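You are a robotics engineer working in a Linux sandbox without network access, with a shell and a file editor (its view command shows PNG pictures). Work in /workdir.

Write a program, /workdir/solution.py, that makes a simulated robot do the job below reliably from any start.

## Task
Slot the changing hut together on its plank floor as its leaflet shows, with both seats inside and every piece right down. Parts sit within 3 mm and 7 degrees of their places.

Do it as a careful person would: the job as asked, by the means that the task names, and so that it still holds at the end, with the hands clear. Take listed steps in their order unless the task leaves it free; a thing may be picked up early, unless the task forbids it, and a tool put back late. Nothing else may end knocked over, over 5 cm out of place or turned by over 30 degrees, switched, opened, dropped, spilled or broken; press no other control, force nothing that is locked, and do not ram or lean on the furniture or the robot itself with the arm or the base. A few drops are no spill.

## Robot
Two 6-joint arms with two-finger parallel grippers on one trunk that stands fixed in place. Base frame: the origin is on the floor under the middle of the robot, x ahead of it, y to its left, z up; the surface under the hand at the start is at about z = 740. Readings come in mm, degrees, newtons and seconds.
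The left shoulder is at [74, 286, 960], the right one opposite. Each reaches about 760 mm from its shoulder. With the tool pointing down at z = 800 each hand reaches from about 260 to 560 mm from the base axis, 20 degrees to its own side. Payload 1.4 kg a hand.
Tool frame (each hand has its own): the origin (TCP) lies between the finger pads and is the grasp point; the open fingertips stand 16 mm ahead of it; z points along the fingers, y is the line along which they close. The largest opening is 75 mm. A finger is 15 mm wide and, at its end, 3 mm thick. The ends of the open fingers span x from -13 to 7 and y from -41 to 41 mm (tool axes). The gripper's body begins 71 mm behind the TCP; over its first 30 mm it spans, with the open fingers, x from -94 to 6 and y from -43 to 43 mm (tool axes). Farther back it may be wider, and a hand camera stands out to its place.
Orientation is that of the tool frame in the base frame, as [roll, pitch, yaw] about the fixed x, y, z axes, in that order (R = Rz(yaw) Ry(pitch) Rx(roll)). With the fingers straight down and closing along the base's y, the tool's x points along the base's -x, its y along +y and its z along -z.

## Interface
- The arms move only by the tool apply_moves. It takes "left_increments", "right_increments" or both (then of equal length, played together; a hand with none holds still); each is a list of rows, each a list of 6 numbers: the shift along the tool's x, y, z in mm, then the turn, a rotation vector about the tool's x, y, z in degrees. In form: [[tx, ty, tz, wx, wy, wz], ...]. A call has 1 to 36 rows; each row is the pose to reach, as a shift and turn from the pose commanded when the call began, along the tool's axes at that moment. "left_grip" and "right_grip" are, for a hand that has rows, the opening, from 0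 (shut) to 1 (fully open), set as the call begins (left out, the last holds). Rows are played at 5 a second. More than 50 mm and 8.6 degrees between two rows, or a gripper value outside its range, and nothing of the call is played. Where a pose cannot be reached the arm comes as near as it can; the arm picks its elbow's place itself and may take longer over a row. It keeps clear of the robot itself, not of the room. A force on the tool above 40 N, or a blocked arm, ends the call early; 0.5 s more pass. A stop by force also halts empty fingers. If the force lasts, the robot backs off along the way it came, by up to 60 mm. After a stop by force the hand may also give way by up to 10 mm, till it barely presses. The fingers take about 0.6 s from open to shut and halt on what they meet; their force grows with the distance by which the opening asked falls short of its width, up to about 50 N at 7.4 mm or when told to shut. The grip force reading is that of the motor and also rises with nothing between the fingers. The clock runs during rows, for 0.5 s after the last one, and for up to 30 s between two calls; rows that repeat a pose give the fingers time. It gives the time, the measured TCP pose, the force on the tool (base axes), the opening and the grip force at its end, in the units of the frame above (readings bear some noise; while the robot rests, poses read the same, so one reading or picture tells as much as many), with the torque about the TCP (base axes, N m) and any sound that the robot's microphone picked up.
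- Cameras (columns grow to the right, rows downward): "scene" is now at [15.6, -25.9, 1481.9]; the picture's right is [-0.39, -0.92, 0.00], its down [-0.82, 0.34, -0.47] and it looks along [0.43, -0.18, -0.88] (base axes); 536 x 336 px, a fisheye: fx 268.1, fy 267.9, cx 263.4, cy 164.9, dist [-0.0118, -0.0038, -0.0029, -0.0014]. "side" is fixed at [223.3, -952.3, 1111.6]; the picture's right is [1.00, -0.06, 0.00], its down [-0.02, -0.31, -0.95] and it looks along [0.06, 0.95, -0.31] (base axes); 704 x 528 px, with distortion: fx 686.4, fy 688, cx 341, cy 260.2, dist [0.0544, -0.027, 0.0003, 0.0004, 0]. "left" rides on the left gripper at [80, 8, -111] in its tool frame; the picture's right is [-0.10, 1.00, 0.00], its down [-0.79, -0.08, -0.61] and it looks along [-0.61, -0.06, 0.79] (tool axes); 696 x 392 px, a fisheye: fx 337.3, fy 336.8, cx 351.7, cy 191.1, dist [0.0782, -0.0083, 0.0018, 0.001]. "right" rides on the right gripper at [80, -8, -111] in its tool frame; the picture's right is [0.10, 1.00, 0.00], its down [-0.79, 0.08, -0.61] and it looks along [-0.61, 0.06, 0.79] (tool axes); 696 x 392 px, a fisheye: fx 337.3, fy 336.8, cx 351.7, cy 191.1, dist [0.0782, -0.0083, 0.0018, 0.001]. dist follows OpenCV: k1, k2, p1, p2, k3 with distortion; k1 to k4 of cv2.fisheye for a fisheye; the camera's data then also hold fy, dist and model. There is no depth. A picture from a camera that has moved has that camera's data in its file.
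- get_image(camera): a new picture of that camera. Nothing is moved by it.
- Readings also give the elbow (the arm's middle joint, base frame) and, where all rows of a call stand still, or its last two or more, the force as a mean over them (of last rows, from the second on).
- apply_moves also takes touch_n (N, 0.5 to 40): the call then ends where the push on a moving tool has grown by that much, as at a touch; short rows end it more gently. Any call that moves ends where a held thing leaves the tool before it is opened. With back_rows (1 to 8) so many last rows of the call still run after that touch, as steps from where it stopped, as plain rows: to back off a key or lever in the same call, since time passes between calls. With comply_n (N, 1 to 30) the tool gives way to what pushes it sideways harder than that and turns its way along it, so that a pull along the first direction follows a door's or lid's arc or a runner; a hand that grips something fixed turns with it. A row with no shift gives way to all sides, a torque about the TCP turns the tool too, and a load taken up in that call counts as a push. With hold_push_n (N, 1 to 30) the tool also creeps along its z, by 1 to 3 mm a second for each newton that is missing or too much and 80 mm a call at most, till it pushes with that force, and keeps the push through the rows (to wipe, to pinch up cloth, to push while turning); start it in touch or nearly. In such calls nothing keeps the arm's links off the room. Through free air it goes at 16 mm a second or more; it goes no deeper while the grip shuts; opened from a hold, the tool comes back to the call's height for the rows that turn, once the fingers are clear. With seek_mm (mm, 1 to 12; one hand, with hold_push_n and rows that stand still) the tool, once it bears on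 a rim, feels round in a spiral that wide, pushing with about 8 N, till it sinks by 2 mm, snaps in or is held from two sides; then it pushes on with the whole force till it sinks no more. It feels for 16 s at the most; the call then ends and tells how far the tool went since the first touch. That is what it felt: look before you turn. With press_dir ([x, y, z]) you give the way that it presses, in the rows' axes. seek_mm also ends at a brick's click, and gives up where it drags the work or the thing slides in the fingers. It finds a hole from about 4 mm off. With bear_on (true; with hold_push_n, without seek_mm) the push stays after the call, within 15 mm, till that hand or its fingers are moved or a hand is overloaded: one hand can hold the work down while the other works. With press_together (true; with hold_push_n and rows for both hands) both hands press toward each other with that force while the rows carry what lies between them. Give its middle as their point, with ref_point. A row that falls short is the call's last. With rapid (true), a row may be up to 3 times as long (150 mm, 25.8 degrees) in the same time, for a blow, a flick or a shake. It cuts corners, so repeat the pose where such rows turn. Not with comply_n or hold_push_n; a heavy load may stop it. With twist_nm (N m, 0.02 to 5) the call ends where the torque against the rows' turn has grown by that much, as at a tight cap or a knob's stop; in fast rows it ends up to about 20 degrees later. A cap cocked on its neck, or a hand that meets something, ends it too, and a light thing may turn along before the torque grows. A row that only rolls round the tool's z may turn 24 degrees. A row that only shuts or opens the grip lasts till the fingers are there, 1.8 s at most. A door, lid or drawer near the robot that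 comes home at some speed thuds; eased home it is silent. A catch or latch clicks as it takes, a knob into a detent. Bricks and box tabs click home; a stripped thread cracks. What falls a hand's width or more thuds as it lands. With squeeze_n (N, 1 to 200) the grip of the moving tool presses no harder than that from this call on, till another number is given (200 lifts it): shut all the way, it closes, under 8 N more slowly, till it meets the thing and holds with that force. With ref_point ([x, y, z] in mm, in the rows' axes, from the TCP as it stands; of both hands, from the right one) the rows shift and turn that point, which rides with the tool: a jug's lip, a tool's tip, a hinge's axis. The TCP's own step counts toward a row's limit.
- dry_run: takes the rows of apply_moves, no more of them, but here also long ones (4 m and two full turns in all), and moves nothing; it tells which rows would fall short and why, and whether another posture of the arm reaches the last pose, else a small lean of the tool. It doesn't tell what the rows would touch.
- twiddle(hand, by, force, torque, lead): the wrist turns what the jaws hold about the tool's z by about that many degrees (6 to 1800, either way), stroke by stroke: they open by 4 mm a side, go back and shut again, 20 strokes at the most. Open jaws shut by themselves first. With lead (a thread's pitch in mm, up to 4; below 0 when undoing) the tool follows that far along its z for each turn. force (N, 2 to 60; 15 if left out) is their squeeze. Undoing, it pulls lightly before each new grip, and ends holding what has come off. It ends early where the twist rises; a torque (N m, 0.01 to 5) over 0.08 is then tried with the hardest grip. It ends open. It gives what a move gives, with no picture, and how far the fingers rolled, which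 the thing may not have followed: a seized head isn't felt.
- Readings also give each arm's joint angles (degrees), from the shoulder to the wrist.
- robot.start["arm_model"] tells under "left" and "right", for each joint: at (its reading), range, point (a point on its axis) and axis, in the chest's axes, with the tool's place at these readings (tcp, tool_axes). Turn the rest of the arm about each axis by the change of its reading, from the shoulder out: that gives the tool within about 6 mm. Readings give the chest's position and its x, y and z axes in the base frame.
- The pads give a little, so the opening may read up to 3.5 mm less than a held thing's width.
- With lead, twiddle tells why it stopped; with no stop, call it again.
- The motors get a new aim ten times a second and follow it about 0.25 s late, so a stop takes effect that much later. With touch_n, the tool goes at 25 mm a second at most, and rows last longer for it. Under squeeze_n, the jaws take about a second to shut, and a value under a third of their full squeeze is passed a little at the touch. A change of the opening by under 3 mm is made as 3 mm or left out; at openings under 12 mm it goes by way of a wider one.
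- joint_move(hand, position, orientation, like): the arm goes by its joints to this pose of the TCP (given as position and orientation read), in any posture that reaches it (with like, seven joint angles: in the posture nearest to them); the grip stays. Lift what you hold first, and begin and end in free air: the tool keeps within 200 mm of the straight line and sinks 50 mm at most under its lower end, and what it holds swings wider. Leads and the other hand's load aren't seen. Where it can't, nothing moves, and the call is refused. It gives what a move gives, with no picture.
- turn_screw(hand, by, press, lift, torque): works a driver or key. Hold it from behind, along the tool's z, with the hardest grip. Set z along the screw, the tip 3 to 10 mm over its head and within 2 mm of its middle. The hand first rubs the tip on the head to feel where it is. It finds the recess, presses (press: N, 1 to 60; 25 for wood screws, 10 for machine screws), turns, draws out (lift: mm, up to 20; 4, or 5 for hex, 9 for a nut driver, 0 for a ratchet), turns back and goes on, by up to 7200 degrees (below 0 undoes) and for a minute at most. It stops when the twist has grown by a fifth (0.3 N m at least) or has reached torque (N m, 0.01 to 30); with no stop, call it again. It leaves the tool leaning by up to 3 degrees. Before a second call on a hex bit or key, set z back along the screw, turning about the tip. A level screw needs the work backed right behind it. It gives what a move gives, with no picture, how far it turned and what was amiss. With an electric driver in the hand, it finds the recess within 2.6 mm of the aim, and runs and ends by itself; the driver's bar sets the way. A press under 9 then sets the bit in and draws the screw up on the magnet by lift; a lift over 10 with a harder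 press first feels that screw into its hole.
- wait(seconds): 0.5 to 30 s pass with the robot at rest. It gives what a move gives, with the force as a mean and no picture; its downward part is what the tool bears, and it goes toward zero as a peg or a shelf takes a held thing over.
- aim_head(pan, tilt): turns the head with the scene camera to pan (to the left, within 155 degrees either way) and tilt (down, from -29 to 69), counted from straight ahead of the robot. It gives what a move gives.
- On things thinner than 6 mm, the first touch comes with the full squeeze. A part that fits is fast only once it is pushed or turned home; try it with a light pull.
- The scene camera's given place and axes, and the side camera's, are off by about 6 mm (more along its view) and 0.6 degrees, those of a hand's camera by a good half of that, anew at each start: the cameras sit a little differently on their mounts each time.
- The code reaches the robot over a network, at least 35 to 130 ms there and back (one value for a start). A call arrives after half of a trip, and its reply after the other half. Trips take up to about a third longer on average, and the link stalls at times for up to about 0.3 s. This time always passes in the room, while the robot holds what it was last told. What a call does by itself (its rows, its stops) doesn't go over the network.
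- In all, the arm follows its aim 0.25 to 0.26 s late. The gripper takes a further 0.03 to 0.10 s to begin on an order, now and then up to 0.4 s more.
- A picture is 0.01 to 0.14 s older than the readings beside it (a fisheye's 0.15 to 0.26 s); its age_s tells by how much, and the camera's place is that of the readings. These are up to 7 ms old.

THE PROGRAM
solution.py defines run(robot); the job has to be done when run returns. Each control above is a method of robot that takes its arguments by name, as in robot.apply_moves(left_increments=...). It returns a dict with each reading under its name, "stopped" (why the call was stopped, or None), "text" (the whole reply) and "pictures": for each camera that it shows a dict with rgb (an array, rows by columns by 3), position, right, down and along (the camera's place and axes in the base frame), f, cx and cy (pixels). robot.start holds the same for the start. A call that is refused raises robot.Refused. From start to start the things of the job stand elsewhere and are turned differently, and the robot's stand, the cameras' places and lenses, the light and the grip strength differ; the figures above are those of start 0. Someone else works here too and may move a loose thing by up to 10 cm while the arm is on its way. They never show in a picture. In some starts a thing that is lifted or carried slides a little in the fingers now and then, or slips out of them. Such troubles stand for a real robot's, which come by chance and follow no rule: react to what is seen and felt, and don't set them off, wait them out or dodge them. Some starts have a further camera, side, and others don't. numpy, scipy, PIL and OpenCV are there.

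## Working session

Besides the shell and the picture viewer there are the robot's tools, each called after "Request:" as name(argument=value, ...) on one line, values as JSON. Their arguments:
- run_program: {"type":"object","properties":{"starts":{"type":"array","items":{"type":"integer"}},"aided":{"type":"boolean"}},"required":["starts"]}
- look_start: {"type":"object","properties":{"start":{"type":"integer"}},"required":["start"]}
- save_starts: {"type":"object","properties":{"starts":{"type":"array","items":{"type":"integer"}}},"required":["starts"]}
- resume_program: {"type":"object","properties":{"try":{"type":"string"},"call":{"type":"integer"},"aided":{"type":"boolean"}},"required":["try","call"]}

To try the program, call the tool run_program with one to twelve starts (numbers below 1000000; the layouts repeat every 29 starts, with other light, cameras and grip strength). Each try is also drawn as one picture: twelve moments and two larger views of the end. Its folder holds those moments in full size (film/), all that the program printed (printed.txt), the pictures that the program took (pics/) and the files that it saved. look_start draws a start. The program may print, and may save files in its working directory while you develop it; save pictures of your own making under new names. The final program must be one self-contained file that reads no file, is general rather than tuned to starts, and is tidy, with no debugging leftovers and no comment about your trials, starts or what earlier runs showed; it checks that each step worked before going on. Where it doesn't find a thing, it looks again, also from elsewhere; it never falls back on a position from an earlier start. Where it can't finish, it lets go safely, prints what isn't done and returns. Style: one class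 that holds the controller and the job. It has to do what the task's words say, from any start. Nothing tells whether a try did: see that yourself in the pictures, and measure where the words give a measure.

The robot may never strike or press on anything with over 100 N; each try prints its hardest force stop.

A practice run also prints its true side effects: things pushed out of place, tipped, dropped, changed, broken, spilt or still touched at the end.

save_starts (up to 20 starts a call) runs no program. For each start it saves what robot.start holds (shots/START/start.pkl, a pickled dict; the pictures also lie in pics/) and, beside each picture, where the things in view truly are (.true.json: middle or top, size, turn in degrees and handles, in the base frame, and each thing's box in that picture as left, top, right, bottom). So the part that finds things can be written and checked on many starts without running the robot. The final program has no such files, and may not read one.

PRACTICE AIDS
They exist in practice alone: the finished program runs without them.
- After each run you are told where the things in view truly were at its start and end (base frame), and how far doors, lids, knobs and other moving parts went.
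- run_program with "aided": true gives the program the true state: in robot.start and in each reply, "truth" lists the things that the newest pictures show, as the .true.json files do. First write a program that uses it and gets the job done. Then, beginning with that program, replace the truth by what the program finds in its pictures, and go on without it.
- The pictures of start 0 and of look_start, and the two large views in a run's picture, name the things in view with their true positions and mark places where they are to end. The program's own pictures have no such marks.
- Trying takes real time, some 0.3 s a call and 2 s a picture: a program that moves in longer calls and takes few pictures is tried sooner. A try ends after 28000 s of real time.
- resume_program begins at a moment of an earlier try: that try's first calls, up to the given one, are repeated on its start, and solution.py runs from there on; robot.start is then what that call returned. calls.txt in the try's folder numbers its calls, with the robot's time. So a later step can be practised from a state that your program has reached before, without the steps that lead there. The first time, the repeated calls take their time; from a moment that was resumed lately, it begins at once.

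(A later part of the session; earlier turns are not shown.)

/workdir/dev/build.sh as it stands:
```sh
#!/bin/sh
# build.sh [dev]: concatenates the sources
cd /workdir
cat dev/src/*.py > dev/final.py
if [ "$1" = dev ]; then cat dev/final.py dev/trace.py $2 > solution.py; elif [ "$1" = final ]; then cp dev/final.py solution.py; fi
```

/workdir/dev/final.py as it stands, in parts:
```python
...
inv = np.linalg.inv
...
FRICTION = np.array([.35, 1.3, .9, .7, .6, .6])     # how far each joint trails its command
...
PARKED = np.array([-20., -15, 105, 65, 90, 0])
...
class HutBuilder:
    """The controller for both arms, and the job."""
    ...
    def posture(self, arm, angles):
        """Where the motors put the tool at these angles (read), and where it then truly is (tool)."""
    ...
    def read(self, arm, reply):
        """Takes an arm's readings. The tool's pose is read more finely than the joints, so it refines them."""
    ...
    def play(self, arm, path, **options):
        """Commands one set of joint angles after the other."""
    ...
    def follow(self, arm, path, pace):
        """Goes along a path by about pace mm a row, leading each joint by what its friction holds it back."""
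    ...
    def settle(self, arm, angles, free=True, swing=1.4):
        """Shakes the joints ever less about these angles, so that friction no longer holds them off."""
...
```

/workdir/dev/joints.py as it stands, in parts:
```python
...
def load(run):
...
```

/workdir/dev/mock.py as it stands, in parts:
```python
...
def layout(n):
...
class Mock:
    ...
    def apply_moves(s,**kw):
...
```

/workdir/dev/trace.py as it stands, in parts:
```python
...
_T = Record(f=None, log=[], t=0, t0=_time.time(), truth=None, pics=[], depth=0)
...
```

Request:
run_program(starts=[25,15])

```text
start 25: the program ran to its end; ended at 273 s after 214 calls; force stops 0; side effects: none; picture: runs/011_start25/film.png
truly, at the start (base frame, mm): cabin seat middle [287.0, -145.0, 760.0], turned 93.0 degrees; cabin seat middle [266.0, -336.0, 760.0], turned -91.0 degrees; striped gable middle [470.0, 140.0, 809.0], turned 0.0 degrees; striped gable middle [470.0, 190.0, 809.0], turned 0.0 degrees; striped gable middle [470.0, 240.0, 809.0], turned 0.0 degrees; plain cabin wall middle [525.0, -275.0, 787.0], turned -90.0 degrees; doorway wall middle [478.0, -275.0, 787.0], turned -90.0 degrees; pink cabin door middle [355.0, 140.0, 783.0], turned 0.0 degrees; purple cabin door middle [355.0, 190.0, 783.0], turned 0.0 degrees; picket fence middle [275.0, 150.0, 772.0], turned -90.0 degrees; picket fence middle [275.0, 240.0, 772.0], turned -90.0 degrees; cabin roof middle [372.0, -275.0, 776.0], turned -90.0 degrees; pennant flag middle [355.0, 275.0, 779.0], turned 90.0 degrees; plank floor middle [410.0, -30.0, 754.0], turned -90.0 degrees; hut work board middle [390.0, -30.0, 750.0], turned -90.0 degrees; changing hut leaflet middle [714.0, 39.0, 873.0],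 turned -98.0 degrees
truly, at the end (base frame, mm): cabin seat middle [287.0, -145.0, 760.0], turned 93.0 degrees; cabin seat middle [266.0, -336.0, 760.0], turned -91.0 degrees; striped gable middle [470.0, 140.0, 809.0], turned 0.0 degrees; striped gable middle [470.0, 190.0, 809.0], turned 0.0 degrees; striped gable middle [470.0, 240.0, 809.0], turned 0.0 degrees; plain cabin wall middle [525.0, -275.0, 787.0], turned -90.0 degrees; doorway wall middle [478.0, -275.0, 787.0], turned -90.0 degrees; pink cabin door middle [355.0, 140.0, 783.0], turned 0.0 degrees; purple cabin door middle [355.0, 190.0, 783.0], turned 0.0 degrees; picket fence middle [275.0, 150.0, 772.0], turned -90.0 degrees; picket fence middle [275.0, 240.0, 772.0], turned -90.0 degrees; cabin roof middle [372.0, -275.0, 776.0], turned -90.0 degrees; pennant flag middle [355.0, 275.0, 779.0], turned 90.0 degrees; plank floor middle [410.0, -30.0, 754.0], turned -90.0 degrees; hut work board middle [390.0, -30.0, 750.0], turned -90.0 degrees; changing hut leaflet middle [714.0, 39.0, 873.0], turned -98.0 degrees

start 15: the program ran to its end; ended at 272 s after 214 calls; force stops 0; side effects: none; picture: runs/011_start15/film.png
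truly, at the start (base frame, mm): cabin seat middle [216.0, -116.0, 760.0], turned 113.0 degrees; cabin seat middle [190.0, -243.0, 760.0], turned 16.0 degrees; striped gable middle [420.0, 190.0, 809.0], turned 0.0 degrees; striped gable middle [420.0, 240.0, 809.0], turned 0.0 degrees; striped gable middle [420.0, 290.0, 809.0], turned 0.0 degrees; plain cabin wall middle [475.0, -225.0, 787.0], turned -90.0 degrees; doorway wall middle [428.0, -225.0, 787.0], turned -90.0 degrees; pink cabin door middle [305.0, 190.0, 783.0], turned 0.0 degrees; purple cabin door middle [305.0, 240.0, 783.0], turned 0.0 degrees; picket fence middle [225.0, 200.0, 772.0], turned -90.0 degrees; picket fence middle [225.0, 290.0, 772.0], turned -90.0 degrees; cabin roof middle [322.0, -225.0, 776.0], turned -90.0 degrees; pennant flag middle [305.0, 325.0, 779.0], turned 90.0 degrees; plank floor middle [360.0, 20.0, 754.0], turned -90.0 degrees; hut work board middle [340.0, 20.0, 750.0], turned -90.0 degrees; changing hut leaflet middle [630.0, -30.0, 873.0], turned -85.0 degrees
truly, at the end (base frame, mm): cabin seat middle [216.0, -116.0, 760.0], turned 113.0 degrees; cabin seat middle [190.0, -243.0, 760.0], turned 16.0 degrees; striped gable middle [420.0, 190.0, 809.0], turned 0.0 degrees; striped gable middle [420.0, 240.0, 809.0], turned 0.0 degrees; striped gable middle [420.0, 290.0, 809.0], turned 0.0 degrees; plain cabin wall middle [475.0, -225.0, 787.0], turned -90.0 degrees; doorway wall middle [428.0, -225.0, 787.0], turned -90.0 degrees; pink cabin door middle [305.0, 190.0, 783.0], turned 0.0 degrees; purple cabin door middle [305.0, 240.0, 783.0], turned 0.0 degrees; picket fence middle [225.0, 200.0, 772.0], turned -90.0 degrees; picket fence middle [225.0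, 290.0, 772.0], turned -90.0 degrees; cabin roof middle [322.0, -225.0, 776.0], turned -90.0 degrees; pennant flag middle [305.0, 325.0, 779.0], turned 90.0 degrees; plank floor middle [360.0, 20.0, 754.0], turned -90.0 degrees; changing hut leaflet middle [630.0, -30.0, 873.0], turned -85.0 degrees; hut work board middle [340.0, 20.0, 750.0], turned -90.0 degrees
```

```bash
cd /workdir; tail -1 runs/01[1-2]*/trace.txt; cat > /tmp/a.py <<'EOF'
import pickle,numpy as np,sys
np.set_printoptions(precision=2, suppress=True, linewidth=220, floatmode="fixed")
o=pickle.load(open(sys.argv[1],'rb')); q0=o[0][1]
for x in o: print(x[0],f"{(x[1]-q0).sum():5.2f}",(x[2]-q0)[1:4],x[3].round(1).tolist(),x[4].tolist())
EOF
python /tmp/a.py $(ls runs/01[1-2]_start25/out.pkl)
```

```text
settled  0.00 [ 0.75 -0.04 -0.08] [5.3, -7.6, 2.5] [0.04, 0.01, -0.02]
small1  0.00 [ 0.76 -0.01 -0.05] [6.1, -7.2, 3.0] [0.03, 0.03, -0.03]
small1  0.10 [ 0.74  0.30 -0.13] [4.2, -5.4, 2.1] [0.01, 0.03, -0.05]
small1  0.20 [ 0.73  0.31 -0.12] [4.3, -5.6, 1.0] [0.02, 0.05, 0.01]
small1  0.30 [ 0.71  0.58 -0.30] [5.9, -6.8, 2.3] [0.04, 0.06, -0.02]
small1  0.40 [ 0.74  0.56 -0.27] [-4.0, 4.8, -3.1] [-0.05, -0.07, 0.01]
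small1  0.50 [ 0.73  0.39 -0.23] [-4.1, 5.4, -4.1] [-0.08, -0.03, -0.05]
small1  0.60 [ 0.72  0.37 -0.23] [1.6, -2.3, -0.1] [-0.02, -0.01, -0.02]
small1  0.50 [ 0.73  0.36 -0.24] [-0.1, 1.1, 0.3] [-0.02, 0.0, -0.03]
small1  0.40 [ 0.72  0.36 -0.24] [0.4, 0.6, -1.1] [-0.02, 0.03, -0.01]
small1  0.30 [ 0.73 -0.13  0.04] [2.5, -4.2, 1.8] [0.04, 0.05, -0.02]
small1  0.20 [ 0.73 -0.12  0.06] [0.4, -0.9, -0.5] [0.03, -0.02, -0.03]
small1  0.10 [ 0.72 -0.14  0.05] [-1.7, 2.5, -1.4] [-0.07, 0.0, -0.01]
small1  0.00 [ 0.71 -0.14  0.05] [-1.7, 2.7, -1.9] [-0.05, -0.01, -0.06]
small1 -0.10 [ 0.67  0.16 -0.08] [6.8, -7.1, 2.3] [0.08, 0.07, -0.02]
small1 -0.20 [ 0.64  0.58 -0.16] [7.7, -8.4, 2.5] [0.09, 0.06, -0.02]
small1 -0.30 [ 0.63  0.58 -0.14] [3.5, -4.0, 0.2] [0.03, 0.01, 0.01]
small1 -0.40 [ 0.62  0.58 -0.14] [5.9, -6.5, 1.0] [0.01, 0.03, -0.02]
small1 -0.50 [ 0.60  0.56 -0.14] [4.1, -3.2, 0.6] [0.02, -0.02, -0.01]
small1 -0.60 [ 0.60  0.56 -0.13] [0.5, 0.0, -2.6] [-0.01, 0.0, 0.0]
small1 -0.50 [ 0.59  0.56 -0.18] [7.3, -7.3, 1.3] [0.02, 0.02, 0.0]
small1 -0.40 [ 0.57  0.56 -0.16] [5.9, -8.4, 0.1] [0.03, 0.04, 0.02]
small1 -0.30 [ 0.59  0.56 -0.17] [5.4, -7.6, 2.2] [0.04, 0.05, -0.01]
small1 -0.20 [ 0.58  0.58 -0.16] [-3.4, 2.9, -2.7] [-0.02, -0.05, 0.03]
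small1 -0.10 [ 0.58  0.57 -0.17] [0.7, 0.3, -1.4] [0.03, -0.02, -0.03]
small1  0.00 [ 0.56  0.56 -0.18] [4.0, -6.1, 1.6] [0.07, 0.04, -0.01]
small2  0.00 [ 0.56  0.56 -0.18] [4.2, -5.0, 0.8] [0.04, 0.03, 0.0]
small2  0.10 [ 0.55  0.56 -0.18] [3.9, -5.5, 1.1] [0.04, 0.02, -0.01]
small2  0.20 [ 0.51  1.23 -0.37] [1.8, -3.5, -0.5] [0.01, -0.01, 0.01]
small2  0.30 [ 0.51  1.24 -0.38] [2.4, -2.7, -0.5] [0.06, -0.01, 0.03]
small2  0.40 [ 0.54  1.18 -0.35] [-1.2, 1.5, -2.3] [-0.03, -0.01, 0.0]
small2  0.50 [ 0.50  1.22 -0.37] [3.9, -5.0, 0.8] [0.05, 0.02, -0.04]
small2  0.60 [ 0.48  1.25 -0.39] [4.5, -6.1, 1.0] [0.03, 0.0, -0.01]
small2  0.50 [ 0.47  1.25 -0.39] [3.6, -4.9, 0.3] [0.04, 0.0, 0.02]
small2  0.40 [ 0.47  1.25 -0.39] [0.5, -0.2, -1.0] [0.01, 0.0, 0.01]
small2  0.30 [ 0.48  1.14 -0.39] [-3.7, 3.8, -3.4] [-0.03, -0.03, -0.02]
small2  0.20 [ 0.51  1.06 -0.37] [-3.2, 4.5, -3.2] [-0.01, -0.06, -0.01]
small2  0.10 [ 0.48  0.49 -0.24] [-3.6, 5.2, -3.1] [-0.07, -0.07, -0.04]
small2  0.00 [ 0.50 -0.34  0.13] [0.7, -1.3, 0.2] [-0.01, -0.01, -0.03]
small2 -0.10 [ 0.48 -0.31  0.13] [1.2, -2.0, 1.1] [-0.01, -0.02, -0.03]
small2 -0.20 [ 0.47 -0.31  0.13] [1.7, -1.9, -0.4] [-0.04, 0.03, 0.01]
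small2 -0.30 [ 0.47 -0.32  0.12] [-4.2, 5.4, -3.1] [-0.05, -0.05, 0.03]
small2 -0.40 [ 0.49 -0.39  0.16] [-3.3, 3.3, -2.5] [-0.08, -0.01, 0.0]
small2 -0.50 [ 0.49 -1.02  0.34] [5.6, -7.5, 2.9] [0.02, 0.06, 0.02]
small2 -0.60 [ 0.45 -0.95  0.31] [4.1, -4.3, 2.3] [0.03, 0.08, 0.03]
small2 -0.50 [ 0.45 -0.95  0.32] [4.4, -4.8, 2.2] [0.02, 0.04, -0.02]
small2 -0.40 [ 0.44 -0.73  0.35] [5.6, -6.1, 3.0] [0.01, 0.08, 0.0]
small2 -0.30 [ 0.43 -0.33  0.07] [1.9, -2.1, 0.3] [0.01, 0.0, 0.02]
small2 -0.20 [ 0.42 -0.33  0.08] [5.9, -7.8, 2.8] [0.04, 0.01, 0.03]
small2 -0.10 [ 0.39 -0.28  0.04] [5.6, -6.2, 1.7] [0.04, 0.07, -0.01]
small2  0.00 [0.40 0.09 0.08] [2.2, -3.0, 1.3] [0.0, 0.05, 0.0]
small3  0.00 [0.40 0.09 0.08] [2.5, -2.2, 1.3] [0.02, 0.01, -0.01]
small3  0.10 [0.40 0.09 0.08] [2.0, -3.2, 1.3] [0.01, 0.07, 0.01]
small3  0.20 [0.38 0.11 0.07] [5.0, -6.0, 2.0] [-0.02, 0.03, 0.0]
small3  0.30 [0.40 0.38 0.05] [3.0, -4.1, 1.5] [0.03, 0.0, -0.05]
small3  0.40 [0.37 0.44 0.01] [5.1, -6.8, 2.0] [0.03, 0.01, -0.02]
small3  0.50 [0.36 0.45 0.02] [-0.3, -0.4, -1.6] [-0.05, -0.01, -0.02]
small3  0.60 [0.36 0.72 0.07] [5.7, -7.8, 2.1] [0.02, 0.01, 0.02]
small3  0.50 [0.32 0.78 0.05] [6.4, -7.7, 2.8] [0.02, 0.03, 0.03]
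small3  0.40 [0.33 0.79 0.05] [1.6, -2.0, 0.1] [0.01, -0.01, 0.02]
small3  0.30 [0.32 0.78 0.05] [0.8, -1.7, -0.3] [-0.02, 0.03, 0.01]
small3  0.20 [0.35 0.72 0.08] [-0.9, 2.0, -1.7] [-0.06, 0.0, 0.0]
small3  0.10 [0.33 0.72 0.07] [1.9, -2.6, 0.9] [0.04, 0.01, -0.01]
small3  0.00 [0.33 0.72 0.08] [0.0, 1.7, -0.5] [0.03, -0.01, -0.01]
small3 -0.10 [0.34 0.54 0.01] [-4.3, 5.3, -3.3] [0.01, -0.04, 0.01]
small3 -0.20 [0.35 0.44 0.01] [-2.8, 2.6, -1.3] [0.03, 0.0, 0.0]
small3 -0.30 [ 0.39 -0.02  0.03] [-4.6, 7.1, -3.8] [-0.03, -0.01, 0.01]
small3 -0.40 [ 0.37 -0.03  0.02] [-3.5, 4.2, -1.9] [-0.01, 0.01, 0.0]
small3 -0.50 [ 0.31  0.63 -0.69] [4.7, -6.8, 2.7] [0.08, 0.01, 0.02]
small3 -0.60 [ 0.30  0.64 -0.68] [5.1, -7.2, 2.1] [0.06, 0.02, 0.02]
small3 -0.50 [ 0.31  0.67 -0.71] [4.5, -3.9, 2.4] [0.05, 0.04, -0.01]
small3 -0.40 [ 0.32  0.67 -0.73] [1.9, -2.4, 0.0] [0.03, 0.0, 0.0]
small3 -0.30 [ 0.30 -0.02 -0.43] [-5.4, 5.9, -3.4] [-0.05, -0.05, -0.01]
small3 -0.20 [ 0.33 -0.22 -0.14] [-4.0, 5.9, -3.7] [-0.06, -0.04, -0.04]
small3 -0.10 [ 0.33 -0.23 -0.14] [0.1, 0.1, -0.7] [0.01, 0.02, 0.02]
small3  0.00 [ 0.32 -0.23 -0.14] [-0.6, -0.2, -0.4] [-0.04, -0.02, 0.0]
big1  0.00 [ 0.32 -0.23 -0.14] [-0.1, -0.6, 0.1] [-0.03, -0.01, 0.02]
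big1  0.20 [ 0.31 -0.20 -0.15] [3.6, -5.0, 1.6] [0.0, 0.04, -0.03]
big1  0.40 [ 0.34 -0.01 -0.14] [-2.2, 5.2, -1.6] [-0.07, -0.08, -0.01]
big1  0.60 [ 0.32  0.04 -0.18] [2.3, -2.1, 1.3] [0.02, 0.0, -0.02]
big1  0.80 [ 0.33  0.05 -0.18] [-6.9, 8.5, -2.8] [-0.08, -0.04, -0.01]
big1  1.00 [ 0.34  0.03 -0.20] [0.7, -1.2, 0.9] [-0.03, 0.02, -0.02]
big1  1.20 [ 0.37  0.37 -0.27] [-6.8, 7.0, -2.3] [-0.03, -0.03, 0.03]
big1  1.40 [ 0.39  0.37 -0.28] [-5.4, 7.0, -1.6] [-0.01, -0.04, 0.02]
big1  1.60 [ 0.38  0.46 -0.29] [1.7, -1.7, 2.2] [0.04, 0.04, 0.01]
big1  1.80 [ 0.45  0.48 -0.25] [-6.3, 7.7, -2.2] [0.01, -0.02, 0.01]
big1  2.00 [ 0.45  0.48 -0.25] [-4.7, 6.0, -1.0] [0.01, 0.01, 0.02]
big1  2.20 [ 1.03  0.37 -0.16] [-5.8, 8.0, -3.0] [0.0, -0.03, -0.02]
big1  2.40 [ 1.04  0.36 -0.16] [-1.9, 0.8, 0.9] [-0.01, -0.01, -0.01]
big1  2.60 [ 1.14  0.34 -0.18] [-6.0, 7.1, -1.8] [-0.04, -0.01, -0.02]
big1  2.40 [ 1.15  0.33 -0.19] [-6.5, 8.5, -1.6] [-0.03, -0.02, 0.0]
big1  2.20 [ 1.48 -0.62  0.33] [-5.8, 6.9, -2.5] [-0.05, 0.02, -0.01]
big1  2.00 [ 1.46 -0.62  0.34] [-7.3, 9.6, -1.6] [-0.09, -0.02, 0.04]
big1  1.80 [ 1.51 -0.95  0.53] [-0.4, -0.2, 0.8] [0.02, 0.01, 0.01]
big1  1.60 [ 1.50 -0.94  0.55] [-2.5, 3.3, -1.6] [-0.01, 0.0, -0.01]
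big1  1.40 [ 1.48 -0.93  0.51] [3.6, -4.1, 2.4] [0.07, 0.02, 0.01]
big1  1.20 [ 1.47 -0.93  0.53] [1.5, -0.9, 0.3] [0.05, 0.01, -0.02]
big1  1.00 [ 1.50 -0.99  0.56] [-2.0, 3.1, -0.9] [-0.01, -0.05, 0.02]
big1  0.80 [ 1.43 -0.22  0.47] [6.9, -7.8, 2.2] [0.05, 0.07, 0.0]
big1  0.60 [ 1.43 -0.22  0.47] [6.6, -7.6, 2.4] [0.03, 0.08, -0.03]
big1  0.40 [ 1.46 -0.25  0.50] [-2.1, 2.8, -1.8] [-0.04, -0.01, 0.02]
big1  0.20 [ 1.42 -0.23  0.36] [7.1, -8.8, 2.0] [0.05, 0.04, -0.02]
big1  0.00 [ 1.40 -0.25  0.36] [2.2, -2.7, -0.4] [0.0, 0.03, 0.0]
big1 -0.20 [ 1.38 -0.25  0.35] [4.0, -5.0, -0.2] [0.0, 0.01, -0.02]
big1 -0.40 [ 0.95  0.68 -0.33] [7.8, -11.6, 2.7] [0.08, 0.06, -0.03]
big1 -0.60 [ 0.95  0.67 -0.33] [2.9, -3.3, 0.1] [0.0, -0.02, 0.0]
big1 -0.80 [ 0.93  0.58 -0.33] [-1.1, -0.4, -3.7] [-0.05, -0.03, 0.02]
big1 -1.00 [ 0.97  0.46 -0.28] [0.2, 0.4, -2.4] [-0.02, -0.06, 0.03]
big1 -1.20 [ 0.89  0.27 -0.13] [0.3, 0.5, -3.4] [-0.08, -0.06, -0.02]
big1 -1.40 [ 0.87  0.07 -0.06] [-1.0, 0.1, -3.8] [-0.07, -0.06, 0.0]
big1 -1.60 [ 0.79 -0.12  0.03] [0.6, -0.9, -3.6] [-0.05, -0.09, 0.01]
big1 -1.80 [-0.35 -0.09 -0.01] [6.9, -10.3, 2.4] [0.05, 0.09, 0.03]
big1 -2.00 [-0.30 -0.12  0.02] [1.8, -2.2, -1.6] [-0.04, -0.02, 0.0]
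big1 -2.20 [-0.32 -0.12  0.02] [2.6, -1.5, -2.0] [-0.03, 0.0, -0.02]
big1 -2.40 [-0.56 -0.43  0.25] [7.7, -9.6, 2.3] [0.08, 0.01, 0.01]
big1 -2.60 [-0.57 -0.41  0.26] [5.8, -8.3, 1.1] [0.01, 0.01, 0.01]
settled  0.00 [-0.01  0.63 -0.21] [5.1, -6.7, 2.1] [0.04, 0.07, 0.02]
big2  0.00 [-0.04  0.69 -0.24] [5.4, -6.8, 2.5] [0.05, 0.06, 0.0]
big2  0.20 [-0.02  0.86 -0.20] [-2.8, 3.7, -2.6] [-0.03, -0.03, -0.02]
big2  0.40 [-0.02  1.40 -0.34] [0.2, -0.6, -0.3] [0.02, 0.04, -0.01]
big2  0.60 [-0.02  1.40 -0.34] [-0.5, 0.8, -1.5] [-0.02, 0.01, -0.02]
big2  0.80 [-0.03  1.60 -0.32] [4.6, -4.1, 2.6] [0.02, 0.09, -0.02]
big2  1.00 [-0.03  1.61 -0.32] [2.9, -3.4, 2.1] [-0.03, 0.04, -0.04]
big2  1.20 [-0.01  1.61 -0.32] [-2.7, 2.9, -3.0] [-0.03, -0.06, 0.02]
big2  1.40 [-0.02  1.61 -0.32] [0.1, -1.3, -0.3] [0.01, 0.0, -0.01]
big2  1.60 [-0.03  1.62 -0.31] [2.1, -2.5, 1.6] [-0.02, 0.05, -0.03]
big2  1.80 [-0.05  1.69 -0.34] [1.0, -0.5, 1.3] [-0.05, -0.01, 0.01]
big2  2.00 [-0.05  1.70 -0.33] [4.1, -4.0, 2.0] [-0.02, 0.03, -0.01]
big2  2.20 [-0.07  2.75 -0.34] [2.8, -2.1, 0.2] [-0.03, 0.06, -0.01]
big2  2.40 [-0.07  2.98 -0.34] [5.4, -5.9, 2.3] [0.02, 0.06, 0.0]
big2  2.60 [-0.05  3.48 -0.44] [2.9, -3.0, 1.7] [0.05, 0.0, 0.0]
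big2  2.40 [-0.04  3.49 -0.44] [-3.1, 4.2, -1.9] [-0.05, 0.0, 0.0]
big2  2.20 [-0.01  2.47 -0.19] [-5.7, 6.1, -3.4] [-0.09, -0.04, 0.02]
big2  2.00 [-0.03  2.46 -0.19] [1.9, -2.1, 1.6] [0.02, 0.04, -0.01]
big2  1.80 [-0.01  2.00 -0.14] [-5.3, 7.0, -2.5] [-0.05, 0.0, 0.02]
big2  1.60 [0.00 0.94 0.24] [-5.8, 8.0, -2.6] [-0.06, -0.04, 0.03]
big2  1.40 [-0.04  0.97  0.25] [1.5, -2.2, 1.7] [-0.02, 0.08, 0.0]
big2  1.20 [-0.04  0.97  0.23] [-0.1, 0.8, 0.0] [-0.01, 0.0, 0.04]
big2  1.00 [-0.02  0.95  0.25] [-2.4, 2.8, -1.0] [-0.01, -0.01, 0.0]
big2  0.80 [-0.04  0.96  0.22] [0.4, -1.1, 0.4] [0.03, 0.01, 0.03]
big2  0.60 [0.00 0.86 0.27] [-6.4, 7.6, -2.8] [0.02, 0.0, -0.02]
big2  0.40 [0.01 0.19 0.27] [-4.8, 5.8, -3.0] [-0.03, 0.0, 0.0]
big2  0.20 [ 0.03 -0.62  0.36] [-1.1, 0.9, 1.2] [0.01, -0.02, -0.03]
big2  0.00 [ 0.03 -0.61  0.37] [-4.9, 6.0, -2.1] [-0.03, -0.04, 0.04]
big2 -0.20 [ 0.02 -0.62  0.37] [-1.8, 0.3, 0.4] [0.03, -0.02, 0.03]
big2 -0.40 [ 0.02 -0.63  0.36] [-3.7, 3.6, -2.6] [-0.02, -0.02, 0.02]
big2 -0.60 [ 0.02 -0.64  0.35] [0.1, -1.4, 0.8] [0.02, 0.05, -0.01]
big2 -0.80 [ 0.03 -0.85  0.36] [-5.5, 6.8, -3.4] [-0.03, -0.02, 0.01]
big2 -1.00 [ 0.02 -0.85  0.33] [-3.3, 4.6, -1.8] [0.0, 0.01, -0.05]
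big2 -1.20 [ 0.00 -1.03  0.38] [-3.7, 4.8, -2.5] [-0.02, 0.01, 0.02]
big2 -1.40 [ 0.04 -1.67  0.40] [-6.2, 7.8, -3.4] [-0.05, 0.0, 0.05]
big2 -1.60 [ 0.03 -2.36  0.42] [-6.8, 8.5, -3.3] [-0.07, -0.02, 0.0]
big2 -1.80 [ 0.03 -2.90  0.68] [1.8, -2.7, 2.6] [0.05, 0.03, -0.01]
big2 -2.00 [ 0.04 -2.91  0.68] [1.5, -2.0, 2.0] [0.05, -0.01, 0.0]
big2 -2.20 [ 0.07 -2.95  0.73] [-6.1, 7.4, -3.9] [-0.03, -0.02, 0.02]
big2 -2.40 [ 0.10 -3.03  0.70] [-7.6, 8.3, -4.6] [-0.05, -0.01, -0.01]
big2 -2.60 [ 0.03 -2.91  0.58] [4.8, -5.4, 3.0] [0.03, 0.09, 0.01]
settled  0.00 [ 0.67 -0.15 -0.10] [0.8, -1.5, -0.6] [0.0, -0.01, -0.01]
big3  0.00 [ 0.70 -0.22 -0.07] [0.7, -2.1, 0.3] [-0.05, 0.02, 0.01]
big3  0.20 [ 0.64 -0.14 -0.09] [5.0, -6.1, 2.0] [0.01, 0.01, 0.02]
big3  0.40 [ 0.67 -0.15 -0.10] [-0.3, 1.2, -0.7] [-0.05, -0.05, 0.05]
big3  0.60 [ 0.64 -0.14 -0.09] [4.5, -4.3, 1.2] [-0.01, 0.0, 0.04]
big3  0.80 [ 0.69 -0.06  0.38] [0.0, 2.0, -1.7] [-0.07, -0.03, 0.01]
big3  1.00 [ 0.68 -0.08  0.45] [1.7, -2.0, -1.6] [-0.03, 0.02, 0.01]
big3  1.20 [ 0.69 -0.08  0.44] [4.7, -5.9, 1.2] [-0.04, -0.01, 0.0]
big3  1.40 [ 0.67 -0.11  1.46] [-2.5, 2.8, -2.4] [-0.01, -0.03, 0.02]
big3  1.60 [ 0.66 -0.12  1.45] [-0.3, 1.8, -1.1] [0.0, 0.02, -0.05]
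big3  1.80 [ 0.64 -0.01  1.65] [-0.9, 0.6, -1.3] [-0.07, 0.01, 0.01]
big3  2.00 [ 0.63 -0.02  1.66] [0.9, -1.8, -0.4] [-0.01, 0.01, 0.01]
big3  2.20 [ 0.62 -0.33  2.13] [-3.7, 4.0, -2.4] [-0.03, -0.05, -0.02]
big3  2.40 [0.63 0.16 2.15] [3.3, -3.4, 1.2] [-0.01, 0.0, 0.03]
big3  2.60 [0.63 0.16 2.15] [2.4, -2.0, -0.5] [0.0, 0.0, -0.01]
big3  2.40 [0.64 0.16 2.14] [-3.0, 2.9, -2.0] [-0.05, -0.02, -0.04]
big3  2.20 [0.64 0.15 2.13] [-3.9, 4.5, -2.0] [-0.03, 0.02, 0.02]
big3  2.00 [ 0.65 -0.35  2.21] [0.5, -0.7, 0.5] [-0.01, 0.05, -0.02]
big3  1.80 [ 0.65 -0.44  2.22] [-4.5, 5.8, -3.1] [-0.02, -0.04, 0.0]
big3  1.60 [ 0.61 -0.93  2.27] [2.0, -2.2, 1.0] [0.02, 0.12, -0.03]
big3  1.40 [ 0.62 -0.94  2.25] [0.5, -0.6, 0.6] [0.0, 0.06, 0.02]
big3  1.20 [ 0.63 -0.94  2.25] [-6.2, 6.2, -3.2] [-0.05, 0.01, -0.02]
big3  1.00 [ 0.61 -0.95  1.75] [3.4, -3.4, 2.3] [0.07, 0.06, 0.0]
big3  0.80 [ 0.62 -0.94  1.73] [2.8, -2.6, 1.9] [0.05, 0.07, 0.0]
big3  0.60 [ 0.66 -1.00  1.76] [-5.7, 7.8, -3.2] [0.02, 0.01, 0.02]
big3  0.40 [ 0.62 -0.96  1.20] [3.2, -3.7, 0.9] [0.03, 0.05, -0.01]
big3  0.20 [ 0.62 -0.96  1.20] [2.6, -2.8, 1.4] [0.02, 0.05, 0.0]
big3  0.00 [ 0.67 -1.01  1.25] [-3.4, 4.9, -1.8] [-0.01, 0.02, 0.0]
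big3 -0.20 [ 0.59 -0.62  0.59] [2.3, -2.9, 1.7] [0.03, 0.09, -0.01]
big3 -0.40 [ 0.60 -0.62  0.59] [-4.5, 5.4, -3.3] [0.0, 0.02, 0.0]
big3 -0.60 [ 0.59 -0.63  0.58] [-1.3, 1.3, -1.1] [0.02, 0.05, 0.03]
big3 -0.80 [ 0.60 -0.64  0.37] [1.5, -0.5, 0.1] [0.03, 0.03, 0.05]
big3 -1.00 [ 0.64 -0.71  0.37] [-5.4, 6.6, -3.4] [0.0, -0.01, 0.02]
big3 -1.20 [ 0.63 -0.73  0.35] [-5.9, 6.8, -3.0] [0.05, 0.01, 0.0]
big3 -1.40 [ 0.63 -0.74 -0.67] [5.0, -5.7, 2.6] [0.03, 0.04, 0.0]
big3 -1.60 [ 0.64 -0.73 -0.68] [-1.2, 1.7, -0.5] [0.03, 0.0, -0.03]
big3 -1.80 [ 0.66 -0.74 -0.69] [-5.8, 6.1, -3.5] [0.0, 0.0, 0.0]
big3 -2.00 [ 0.67 -0.83 -0.67] [-5.3, 6.6, -2.2] [0.01, 0.04, 0.0]
big3 -2.20 [ 0.65 -0.83 -0.68] [-3.8, 4.5, -1.5] [0.03, 0.04, 0.05]
big3 -2.40 [ 0.59 -0.78 -1.69] [1.3, -0.2, 0.2] [0.01, 0.02, 0.01]
big3 -2.60 [ 0.61 -0.79 -1.69] [-3.9, 4.4, -2.6] [0.0, -0.03, 0.04]
settled  0.00 [ 0.76 -0.31  0.34] [2.7, -4.3, 0.7] [0.01, 0.09, 0.02]
settled  0.00 [ 0.13 -0.06  0.42] [-5.0, 5.9, -3.3] [-0.01, -0.05, 0.03]
after  0.00 [ 0.14 -0.11  0.47] [-4.3, 5.7, -3.5] [-0.04, 0.01, 0.07]
settled  0.00 [ 0.47 -1.05  0.93] [3.1, -3.0, 2.1] [0.08, 0.05, 0.0]
after  0.00 [ 0.47 -1.05  0.93] [2.9, -3.7, 1.2] [0.06, 0.09, -0.03]
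settled  0.00 [ 0.61 -0.06  0.13] [0.0, 0.1, -0.6] [-0.04, 0.0, 0.03]
after  0.00 [ 0.60 -0.06  0.13] [-0.8, 0.0, -0.9] [-0.04, 0.0, 0.03]
settled  0.00 [0.89 0.08 0.41] [3.1, -5.8, 0.4] [0.04, 0.08, 0.02]
after  0.00 [0.88 0.08 0.42] [4.4, -4.9, 1.5] [0.07, 0.06, 0.02]
settled  0.00 [ 0.77 -1.01  0.84] [5.5, -6.5, 2.2] [0.01, 0.05, -0.02]
after  0.00 [ 0.76 -0.74  0.81] [2.4, -2.1, 0.3] [0.05, 0.02, 0.03]
settled  0.00 [ 0.55 -0.74  0.63] [4.8, -4.9, 1.4] [0.04, 0.05, 0.04]
after  0.00 [ 0.54 -0.73  0.64] [5.3, -6.1, 1.7] [0.05, 0.07, 0.03]tail: option used in invalid context -- 1
```

```bash
cd /workdir; cat > dev/e8.py <<'EOF'


def dev_run(b):
    out=[]
    for arm in b.arms:
        b.follow(arm, list(np.linspace(arm.aim, PARKED, 20)), 28)
    arm=b.arms[0]; rng=np.random.default_rng(1)
    def rec(tag,q):
        r=_T.last; out.append((tag,q,arm.angles,np.array(r['left_wrist_force']),np.array(r['left_wrist_torque']),r['time']))
    def raw(rows,**k):
        r=b.robot.apply_moves(left_increments=rows,**k); b.read(arm,r); return r
    for q0 in ([49,50,45,64,109,45.],[49,40,65,54,109,45.],[49,30,85,44,109,45.],[49,10,120,30,109,45.]):
        q0=np.array(q0)
        b.follow(arm,list(np.linspace(arm.aim,q0,30)),28)
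        b.settle(arm,q0,False); rec('settled',q0)
        for size in ((0,1e-6,1e-3,.03,.3) if q0[2]<50 else (.3,)):
            for i in range(10):
                raw([[0,0,size*(-1)**i,0,0,0]]*3); rec(f'e{q0[2]:.0f} tiny{size}',q0)
        for i in range(8):
            q=q0+(0,0,0,0,0,.6*(-1)**i); b.play(arm,[q]*3); rec(f'e{q0[2]:.0f} roll',q0)
        if q0[2]<50:
            print(b.robot.dry_run(left_increments=[[0,0,.3,0,0,0],[0,0,1,0,0,0]])['text'][:400])
            for i in range(8):
                T=inv(b.base)@b.posture(arm,q0+(0,0,0,0,0,.6*(-1)**i)).read
                r=b.robot.joint_move(hand='left',position=T[:3,3].tolist(),orientation=Rotation.from_matrix(T[:3,:3]).as_euler('xyz',degrees=True).tolist())
                b.read(arm,r); rec('joint_move',q0); arm.aim=q0+(0,0,0,0,0,.6*(-1)**i)
    _pickle.dump(out,open('out.pkl','wb'))
EOF
dev/build.sh dev dev/e8.py
cat > /tmp/a.py <<'EOF'
import pickle,numpy as np,sys,itertools
np.set_printoptions(precision=2, suppress=True, linewidth=220, floatmode="fixed")
o=pickle.load(open(sys.argv[1],'rb'))
for tag,g in itertools.groupby(o,key=lambda x:x[0]):
    g=list(g); print(tag,'t',g[-1][5]); print('   F ',np.array([(x[3][0]-x[3][1])/1.414 for x in g]).round(1)); print('   el',np.array([(x[2]-x[1])[2] for x in g]))
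EOF
```

```text
(no output)
```

Request:
run_program(starts=[25])

```text
start 25: the program ran to its end; ended at 176 s after 131 calls; force stops 0; side effects: none; picture: runs/012_start25/film.png
truly, at the start (base frame, mm): cabin seat middle [287.0, -145.0, 760.0], turned 93.0 degrees; cabin seat middle [266.0, -336.0, 760.0], turned -91.0 degrees; striped gable middle [470.0, 140.0, 809.0], turned 0.0 degrees; striped gable middle [470.0, 190.0, 809.0], turned 0.0 degrees; striped gable middle [470.0, 240.0, 809.0], turned 0.0 degrees; plain cabin wall middle [525.0, -275.0, 787.0], turned -90.0 degrees; doorway wall middle [478.0, -275.0, 787.0], turned -90.0 degrees; pink cabin door middle [355.0, 140.0, 783.0], turned 0.0 degrees; purple cabin door middle [355.0, 190.0, 783.0], turned 0.0 degrees; picket fence middle [275.0, 150.0, 772.0], turned -90.0 degrees; picket fence middle [275.0, 240.0, 772.0], turned -90.0 degrees; cabin roof middle [372.0, -275.0, 776.0], turned -90.0 degrees; pennant flag middle [355.0, 275.0, 779.0], turned 90.0 degrees; plank floor middle [410.0, -30.0, 754.0], turned -90.0 degrees; hut work board middle [390.0, -30.0, 750.0], turned -90.0 degrees; changing hut leaflet middle [714.0, 39.0, 873.0], turned -98.0 degrees
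truly, at the end (base frame, mm): cabin seat middle [287.0, -145.0, 760.0], turned 93.0 degrees; cabin seat middle [266.0, -336.0, 760.0], turned -91.0 degrees; striped gable middle [470.0, 140.0, 809.0], turned 0.0 degrees; striped gable middle [470.0, 190.0, 809.0], turned 0.0 degrees; striped gable middle [470.0, 240.0, 809.0], turned 0.0 degrees; plain cabin wall middle [525.0, -275.0, 787.0], turned -90.0 degrees; doorway wall middle [478.0, -275.0, 787.0], turned -90.0 degrees; pink cabin door middle [355.0, 140.0, 783.0], turned 0.0 degrees; purple cabin door middle [355.0, 190.0, 783.0], turned 0.0 degrees; picket fence middle [275.0, 150.0, 772.0], turned -90.0 degrees; picket fence middle [275.0, 240.0, 772.0], turned -90.0 degrees; cabin roof middle [372.0, -275.0, 776.0], turned -90.0 degrees; pennant flag middle [355.0, 275.0, 779.0], turned 90.0 degrees; hut work board middle [390.0, -30.0, 750.0], turned -90.0 degrees; plank floor middle [410.0, -30.0, 754.0], turned -90.0 degrees; tower staircase middle [525.0, -550.0, 775.0], turned -90.0 degrees
every row is in reach
```

```bash
cd /workdir; python /tmp/a.py runs/012_start25/out.pkl
```

```text
settled t 18.5
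   F  [2.00]
   el [0.36]
e45 tiny0 t 30.2
   F  [3.30 1.90 1.30 2.60 2.00 2.50 3.00 3.00 1.70 2.30]
   el [0.39 0.39 0.39 0.39 0.40 0.40 0.40 0.46 0.46 0.46]
e45 tiny1e-06 t 41.9
   F  [1.30 1.40 2.10 2.40 2.80 1.10 2.00 2.10 2.10 2.00]
   el [0.46 0.46 0.46 0.46 0.46 0.46 0.46 0.47 0.47 0.47]
e45 tiny0.001 t 53.6
   F  [0.90 1.30 1.60 1.00 1.30 1.80 1.30 1.10 2.00 1.60]
   el [0.47 0.47 0.46 0.46 0.46 0.46 0.46 0.46 0.46 0.46]
e45 tiny0.03 t 65.3
   F  [1.50 2.30 1.80 2.50 1.10 1.80 1.30 2.70 1.10 2.00]
   el [0.46 0.46 0.46 0.46 0.46 0.51 0.51 0.51 0.51 0.51]
e45 tiny0.3 t 77.0
   F  [ 1.20  0.80  1.10  1.70  1.90 -2.50  0.70  0.40  0.80  0.40]
   el [0.51 0.51 0.52 0.52 0.52 0.52 0.52 0.52 0.52 0.51]
e45 roll t 86.4
   F  [ 3.70 -6.80 -7.40  3.40 -1.30  6.50  4.50  6.80]
   el [ 0.51 -0.02 -0.03 -0.02 -0.03 -0.03  0.15  0.16]
joint_move t 92.7
   F  [ 5.90 -2.60  3.70  0.50  5.40  1.30  0.10 -5.60]
   el [0.25 0.42 0.35 0.35 0.36 0.36 0.38 0.39]
settled t 99.2
   F  [-1.10]
   el [0.30]
e65 tiny0.3 t 110.9
   F  [ 1.20  0.80 -2.10 -2.30 -3.60 -4.10 -2.20 -2.00  2.00  2.10]
   el [0.29 0.29 0.28 0.27 0.28 0.22 0.22 0.22 0.21 0.26]
e65 roll t 120.3
   F  [-3.10 -2.50 -6.60 -6.70  0.50  0.20  3.30  3.20]
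   el [ 0.18  0.18 -0.11 -0.12 -0.11 -0.13 -0.12 -0.12]
settled t 126.8
   F  [0.10]
   el [0.04]
e85 tiny0.3 t 138.6
   F  [ 1.00  1.50  1.30  0.70 -0.40 -1.20 -1.20  0.40 -0.20  1.10]
   el [0.04 0.04 0.04 0.04 0.03 0.03 0.02 0.02 0.01 0.00]
e85 roll t 147.9
   F  [ 0.80  2.80 -2.20  1.80 -3.50 -0.10  0.10  4.70]
   el [ 0.01 -0.03 -0.05 -0.04 -0.04 -0.04 -0.01  0.01]
settled t 155.1
   F  [0.40]
   el [-0.09]
e120 tiny0.3 t 166.8
   F  [0.40 0.70 1.60 1.80 0.40 0.80 1.10 1.30 1.70 1.70]
   el [-0.08 -0.10 -0.09 -0.09 -0.09 -0.09 -0.06 -0.07 -0.06 -0.06]
e120 roll t 176.1
   F  [ 1.10 -0.70  0.10 -1.40  1.00  1.10  2.20  0.40]
   el [-0.06 -0.08 -0.06 -0.08 -0.08 -0.05 -0.01 -0.03]
```

```bash
cd /workdir; cat dev/reach.py; cat > /tmp/a.py <<'EOF'
import sys; sys.argv=['x','0']
exec(open('/workdir/dev/mock.py').read().split("if __name__")[0])
import collections
d=collections.defaultdict(list)
for n in range(29):
    F,loose=layout(n); d[tuple(F)].append(n)
for k in sorted(d): print(k,d[k])
s=pickle.load(open('/workdir/shots/0/start.pkl','rb'))
b=HutBuilder(Record(start=s)); b.base=np.eye(4); a=b.arms[1]
print(a.low,a.high); p=b.posture(a,np.array([0,0,90,90,90,0.])); print(p.points,p.axes,p.read)
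EOF
python /tmp/a.py
```

```text
import sys,os,pickle,time
os.environ['OMP_NUM_THREADS']='1';os.environ['OPENBLAS_NUM_THREADS']='1'
exec(open('/workdir/dev/final.py').read()+open('/workdir/dev/trace.py').read().split('def _wrap')[0])
def ang(T):
    yaw, p, r = Rotation.from_matrix(T[:3, :3] @ np.diag([-1, 1, -1])).as_euler("ZYX", degrees=True); return f"y{yaw:.0f}p{-p:.0f}"
S=pickle.load(open('/workdir/shots/25/start.pkl','rb'))
for Fx,Fy in eval(sys.argv[1]):
    b=HutBuilder(Record(start=S)); b.base=b.beam.pose=flat(-Fx,-Fy,-762)
    b.parts[0].pose=flat(-140,-120,-16,40); b.parts[1].pose=flat(-145,-275,-16,90); b.parts[-2].pose=flat(-38,-245,-16,90)
    out=[];t=time.time()
    for p in b.parts:
        p.setbacks={}
        for k in range(3):
            try: m=b.plan(p)
            except Trouble: out.append(p.name+' FAIL'); break
            c=b.rate(m,b.obstacles(p),1e9)
            tl=[norm(difference(b.posture(m.arm,m.postures[i]).tool,T@m.grip.pose)[3:]) for i,T in((0,m.goal),(1,m.goal),(3,p.pose))]
            out.append(f"{p.name[:6]}:{m.arm.name[0]}{'' if m.final else '*'} {ang(m.goal@m.grip.pose)} x{m.grip.pose[0,3]:.0f} c{c:.0f}"+(' t%.0f/%.0f/%.0f'%tuple(tl) if max(tl)>.5 else ''))
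            p.pose=m.goal
            if m.final: break
        p.pose=p.goal
    print(Fx,Fy,f'{time.time()-t:.0f}s',' | '.join(out),flush=True)
(np.float64(360.0), np.float64(-130.0)) [0, 5]
(np.float64(360.0), np.float64(-80.0)) [4, 17, 28]
(np.float64(360.0), np.float64(-30.0)) [7]
(np.float64(360.0), np.float64(20.0)) [6, 15, 16]
(np.float64(360.0), np.float64(70.0)) [8, 11, 23]
(np.float64(410.0), np.float64(-80.0)) [2, 9, 24]
(np.float64(410.0), np.float64(-30.0)) [25, 26, 27]
(np.float64(460.0), np.float64(-130.0)) [10]
(np.float64(460.0), np.float64(-80.0)) [20, 22]
(np.float64(460.0), np.float64(-30.0)) [12, 19, 21]
(np.float64(460.0), np.float64(70.0)) [14]
(np.float64(510.0), np.float64(-80.0)) [1]
(np.float64(510.0), np.float64(-30.0)) [3, 13, 18]
[-145.0  -85.0   30.0  -86.0    5.0 -115.0] [170.0 115.0 172.0  86.0 175.0 115.0]
[[  60.0 -300.1  919.1]
 [  80.0 -300.1  960.0]
 [  80.0 -300.1 1224.0]
 [ 325.0 -300.0 1284.0]
 [ 364.5 -300.0 1210.0]
 [ 325.0 -300.1 1174.7]] [[ 0.0  0.0  1.0]
 [-0.0  1.0  0.0]
 [-0.0  1.0  0.0]
 [-0.0  1.0  0.0]
 [-1.0 -0.0  0.0]
 [-0.0  0.0 -1.0]] [[  -1.0   -0.0   -0.0  281.0]
 [  -0.0    1.0    0.0 -300.1]
 [   0.0    0.0   -1.0 1043.7]
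 [   0.0    0.0    0.0    1.0]]
```

```bash
cd /workdir; cat > /tmp/a.py <<'EOF'
import sys; sys.argv=['x']
exec(open('/workdir/dev/joints.py').read().split("if __name__")[0])
k,out=load('010_start25')
for j in range(6):
    R=[]
    for o in out:
        P=o['path']
        if len(P)<8 or len(P)==22: continue
        ff=P[-2,j]-P[-1,j]
        if abs(ff)<.75*FRICTION[j] or abs(P[-6,j]-P[-1,j])<1: continue
        R.append((np.sign(ff),(o['after']-P[-1])[j],abs(o['loads'][j]),o['arm']=='left',o['after'][2]))
    R=np.array(R)
    print(j,[(s,l,len(r),round(-s*r[:,1].mean()+.8*FRICTION[j],2),round(r[:,1].std(),2)) for l in (0,1) for s in (1,-1) for r in [R[(R[:,0]==s)&(R[:,3]==l)]] if len(r)])
    if j in(1,2,3):
        for s in (1,-1): r=R[R[:,0]==s]; r=r[np.argsort(r[:,2])]; print('   ',s,[(round(a,1),round(-s*b+.8*FRICTION[j],1)) for a,b in r[::2,[2,1]].tolist()])
S=np.array([np.r_[o['after']-o['path'][-1],o['after'][2],o['arm']=='left'] for o in out if len(o['path'])==22])
for l in (0,1):
  for lo,hi in((0,55),(55,75),(75,180)):
    s=S[(S[:,6]>lo)&(S[:,6]<=hi)&(S[:,7]==l)]
    if len(s): print(l,lo,hi,len(s),s[:,:6].mean(0),s[:,:6].std(0))
EOF
python /tmp/a.py | sed 's/np.float64//g'
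```

```text
0 [(1, 0, 4, (0.64), (0.19)), (-1, 0, 5, (0.44), (0.19)), (1, 1, 4, (0.53), (0.18)), (-1, 1, 4, (0.24), (0.11))]
1 [(1, 0, 8, (0.87), (0.21)), (-1, 0, 7, (1.15), (0.21)), (1, 1, 8, (1.16), (0.37)), (-1, 1, 8, (0.87), (0.56))]
    1 [(1.3, (0.6)), (2.2, (1.0)), (4.5, (0.9)), (5.1, (0.5)), (6.5, (0.7)), (8.4, (1.2)), (10.4, (1.1)), (12.0, (1.0))]
    -1 [(0.8, (1.4)), (1.3, (1.5)), (2.0, (0.6)), (4.2, (1.0)), (6.2, (1.0)), (6.7, (1.0)), (8.8, (1.5)), (16.9, (-0.4))]
2 [(1, 0, 13, (0.6), (0.32)), (-1, 0, 6, (0.84), (0.28)), (1, 1, 9, (0.43), (0.49)), (-1, 1, 5, (1.04), (0.17))]
    1 [(0.4, (0.7)), (0.8, (1.2)), (1.5, (0.5)), (2.3, (0.2)), (3.6, (0.7)), (4.8, (0.5)), (5.2, (0.6)), (6.2, (0.6)), (6.9, (1.2)), (7.1, (-0.8)), (7.2, (0.4))]
    -1 [(0.6, (0.9)), (3.2, (0.8)), (5.2, (0.9)), (5.6, (0.9)), (7.1, (1.0)), (7.2, (1.1))]
3 [(1, 0, 11, (0.72), (0.14)), (-1, 0, 20, (0.71), (0.32)), (1, 1, 9, (0.81), (0.18)), (-1, 1, 12, (0.82), (0.38))]
    1 [(0.0, (0.6)), (0.0, (0.7)), (0.0, (0.7)), (0.0, (0.5)), (0.1, (0.7)), (0.2, (0.7)), (0.2, (0.5)), (0.6, (0.9)), (0.8, (0.8)), (0.8, (1.0))]
    -1 [(0.0, (0.9)), (0.0, (0.5)), (0.0, (0.5)), (0.0, (0.7)), (0.0, (0.8)), (0.0, (0.3)), (0.1, (0.7)), (0.1, (0.6)), (0.1, (0.9)), (0.2, (0.2)), (0.2, (0.8)), (0.3, (1.0)), (0.5, (1.0)), (0.7, (1.1)), (0.8, (0.9)), (1.0, (1.2))]
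4 [(1, 0, 3, (0.87), (0.14)), (-1, 0, 1, (1.21), (0.0)), (1, 1, 4, (0.83), (0.12)), (-1, 1, 3, (0.63), (0.19))]
5 [(1, 0, 6, (0.8), (0.22)), (-1, 0, 3, (0.78), (0.08)), (1, 1, 4, (0.62), (0.1)), (-1, 1, 5, (0.61), (0.28))]
0 0 55 12 [ 0.02 -0.02  0.08 -0.09  0.01 -0.01] [0.11 0.21 0.29 0.28 0.07 0.11]
0 55 75 31 [ 0.01  0.04  0.19 -0.06  0.04  0.03] [0.08 0.23 0.33 0.26 0.10 0.09]
0 75 180 7 [ 0.08  0.15  0.14 -0.03  0.07  0.04] [0.10 0.13 0.16 0.19 0.08 0.12]
1 0 55 18 [ 0.08 -0.12  0.14 -0.33 -0.11  0.11] [0.05 0.29 0.61 0.43 0.10 0.06]
1 55 75 6 [ 0.11  0.16 -0.05 -0.04 -0.12  0.12] [0.04 0.11 0.38 0.32 0.07 0.06]
1 75 180 8 [ 0.10  0.15  0.10  0.11 -0.06  0.06] [0.08 0.11 0.19 0.16 0.09 0.08]
```

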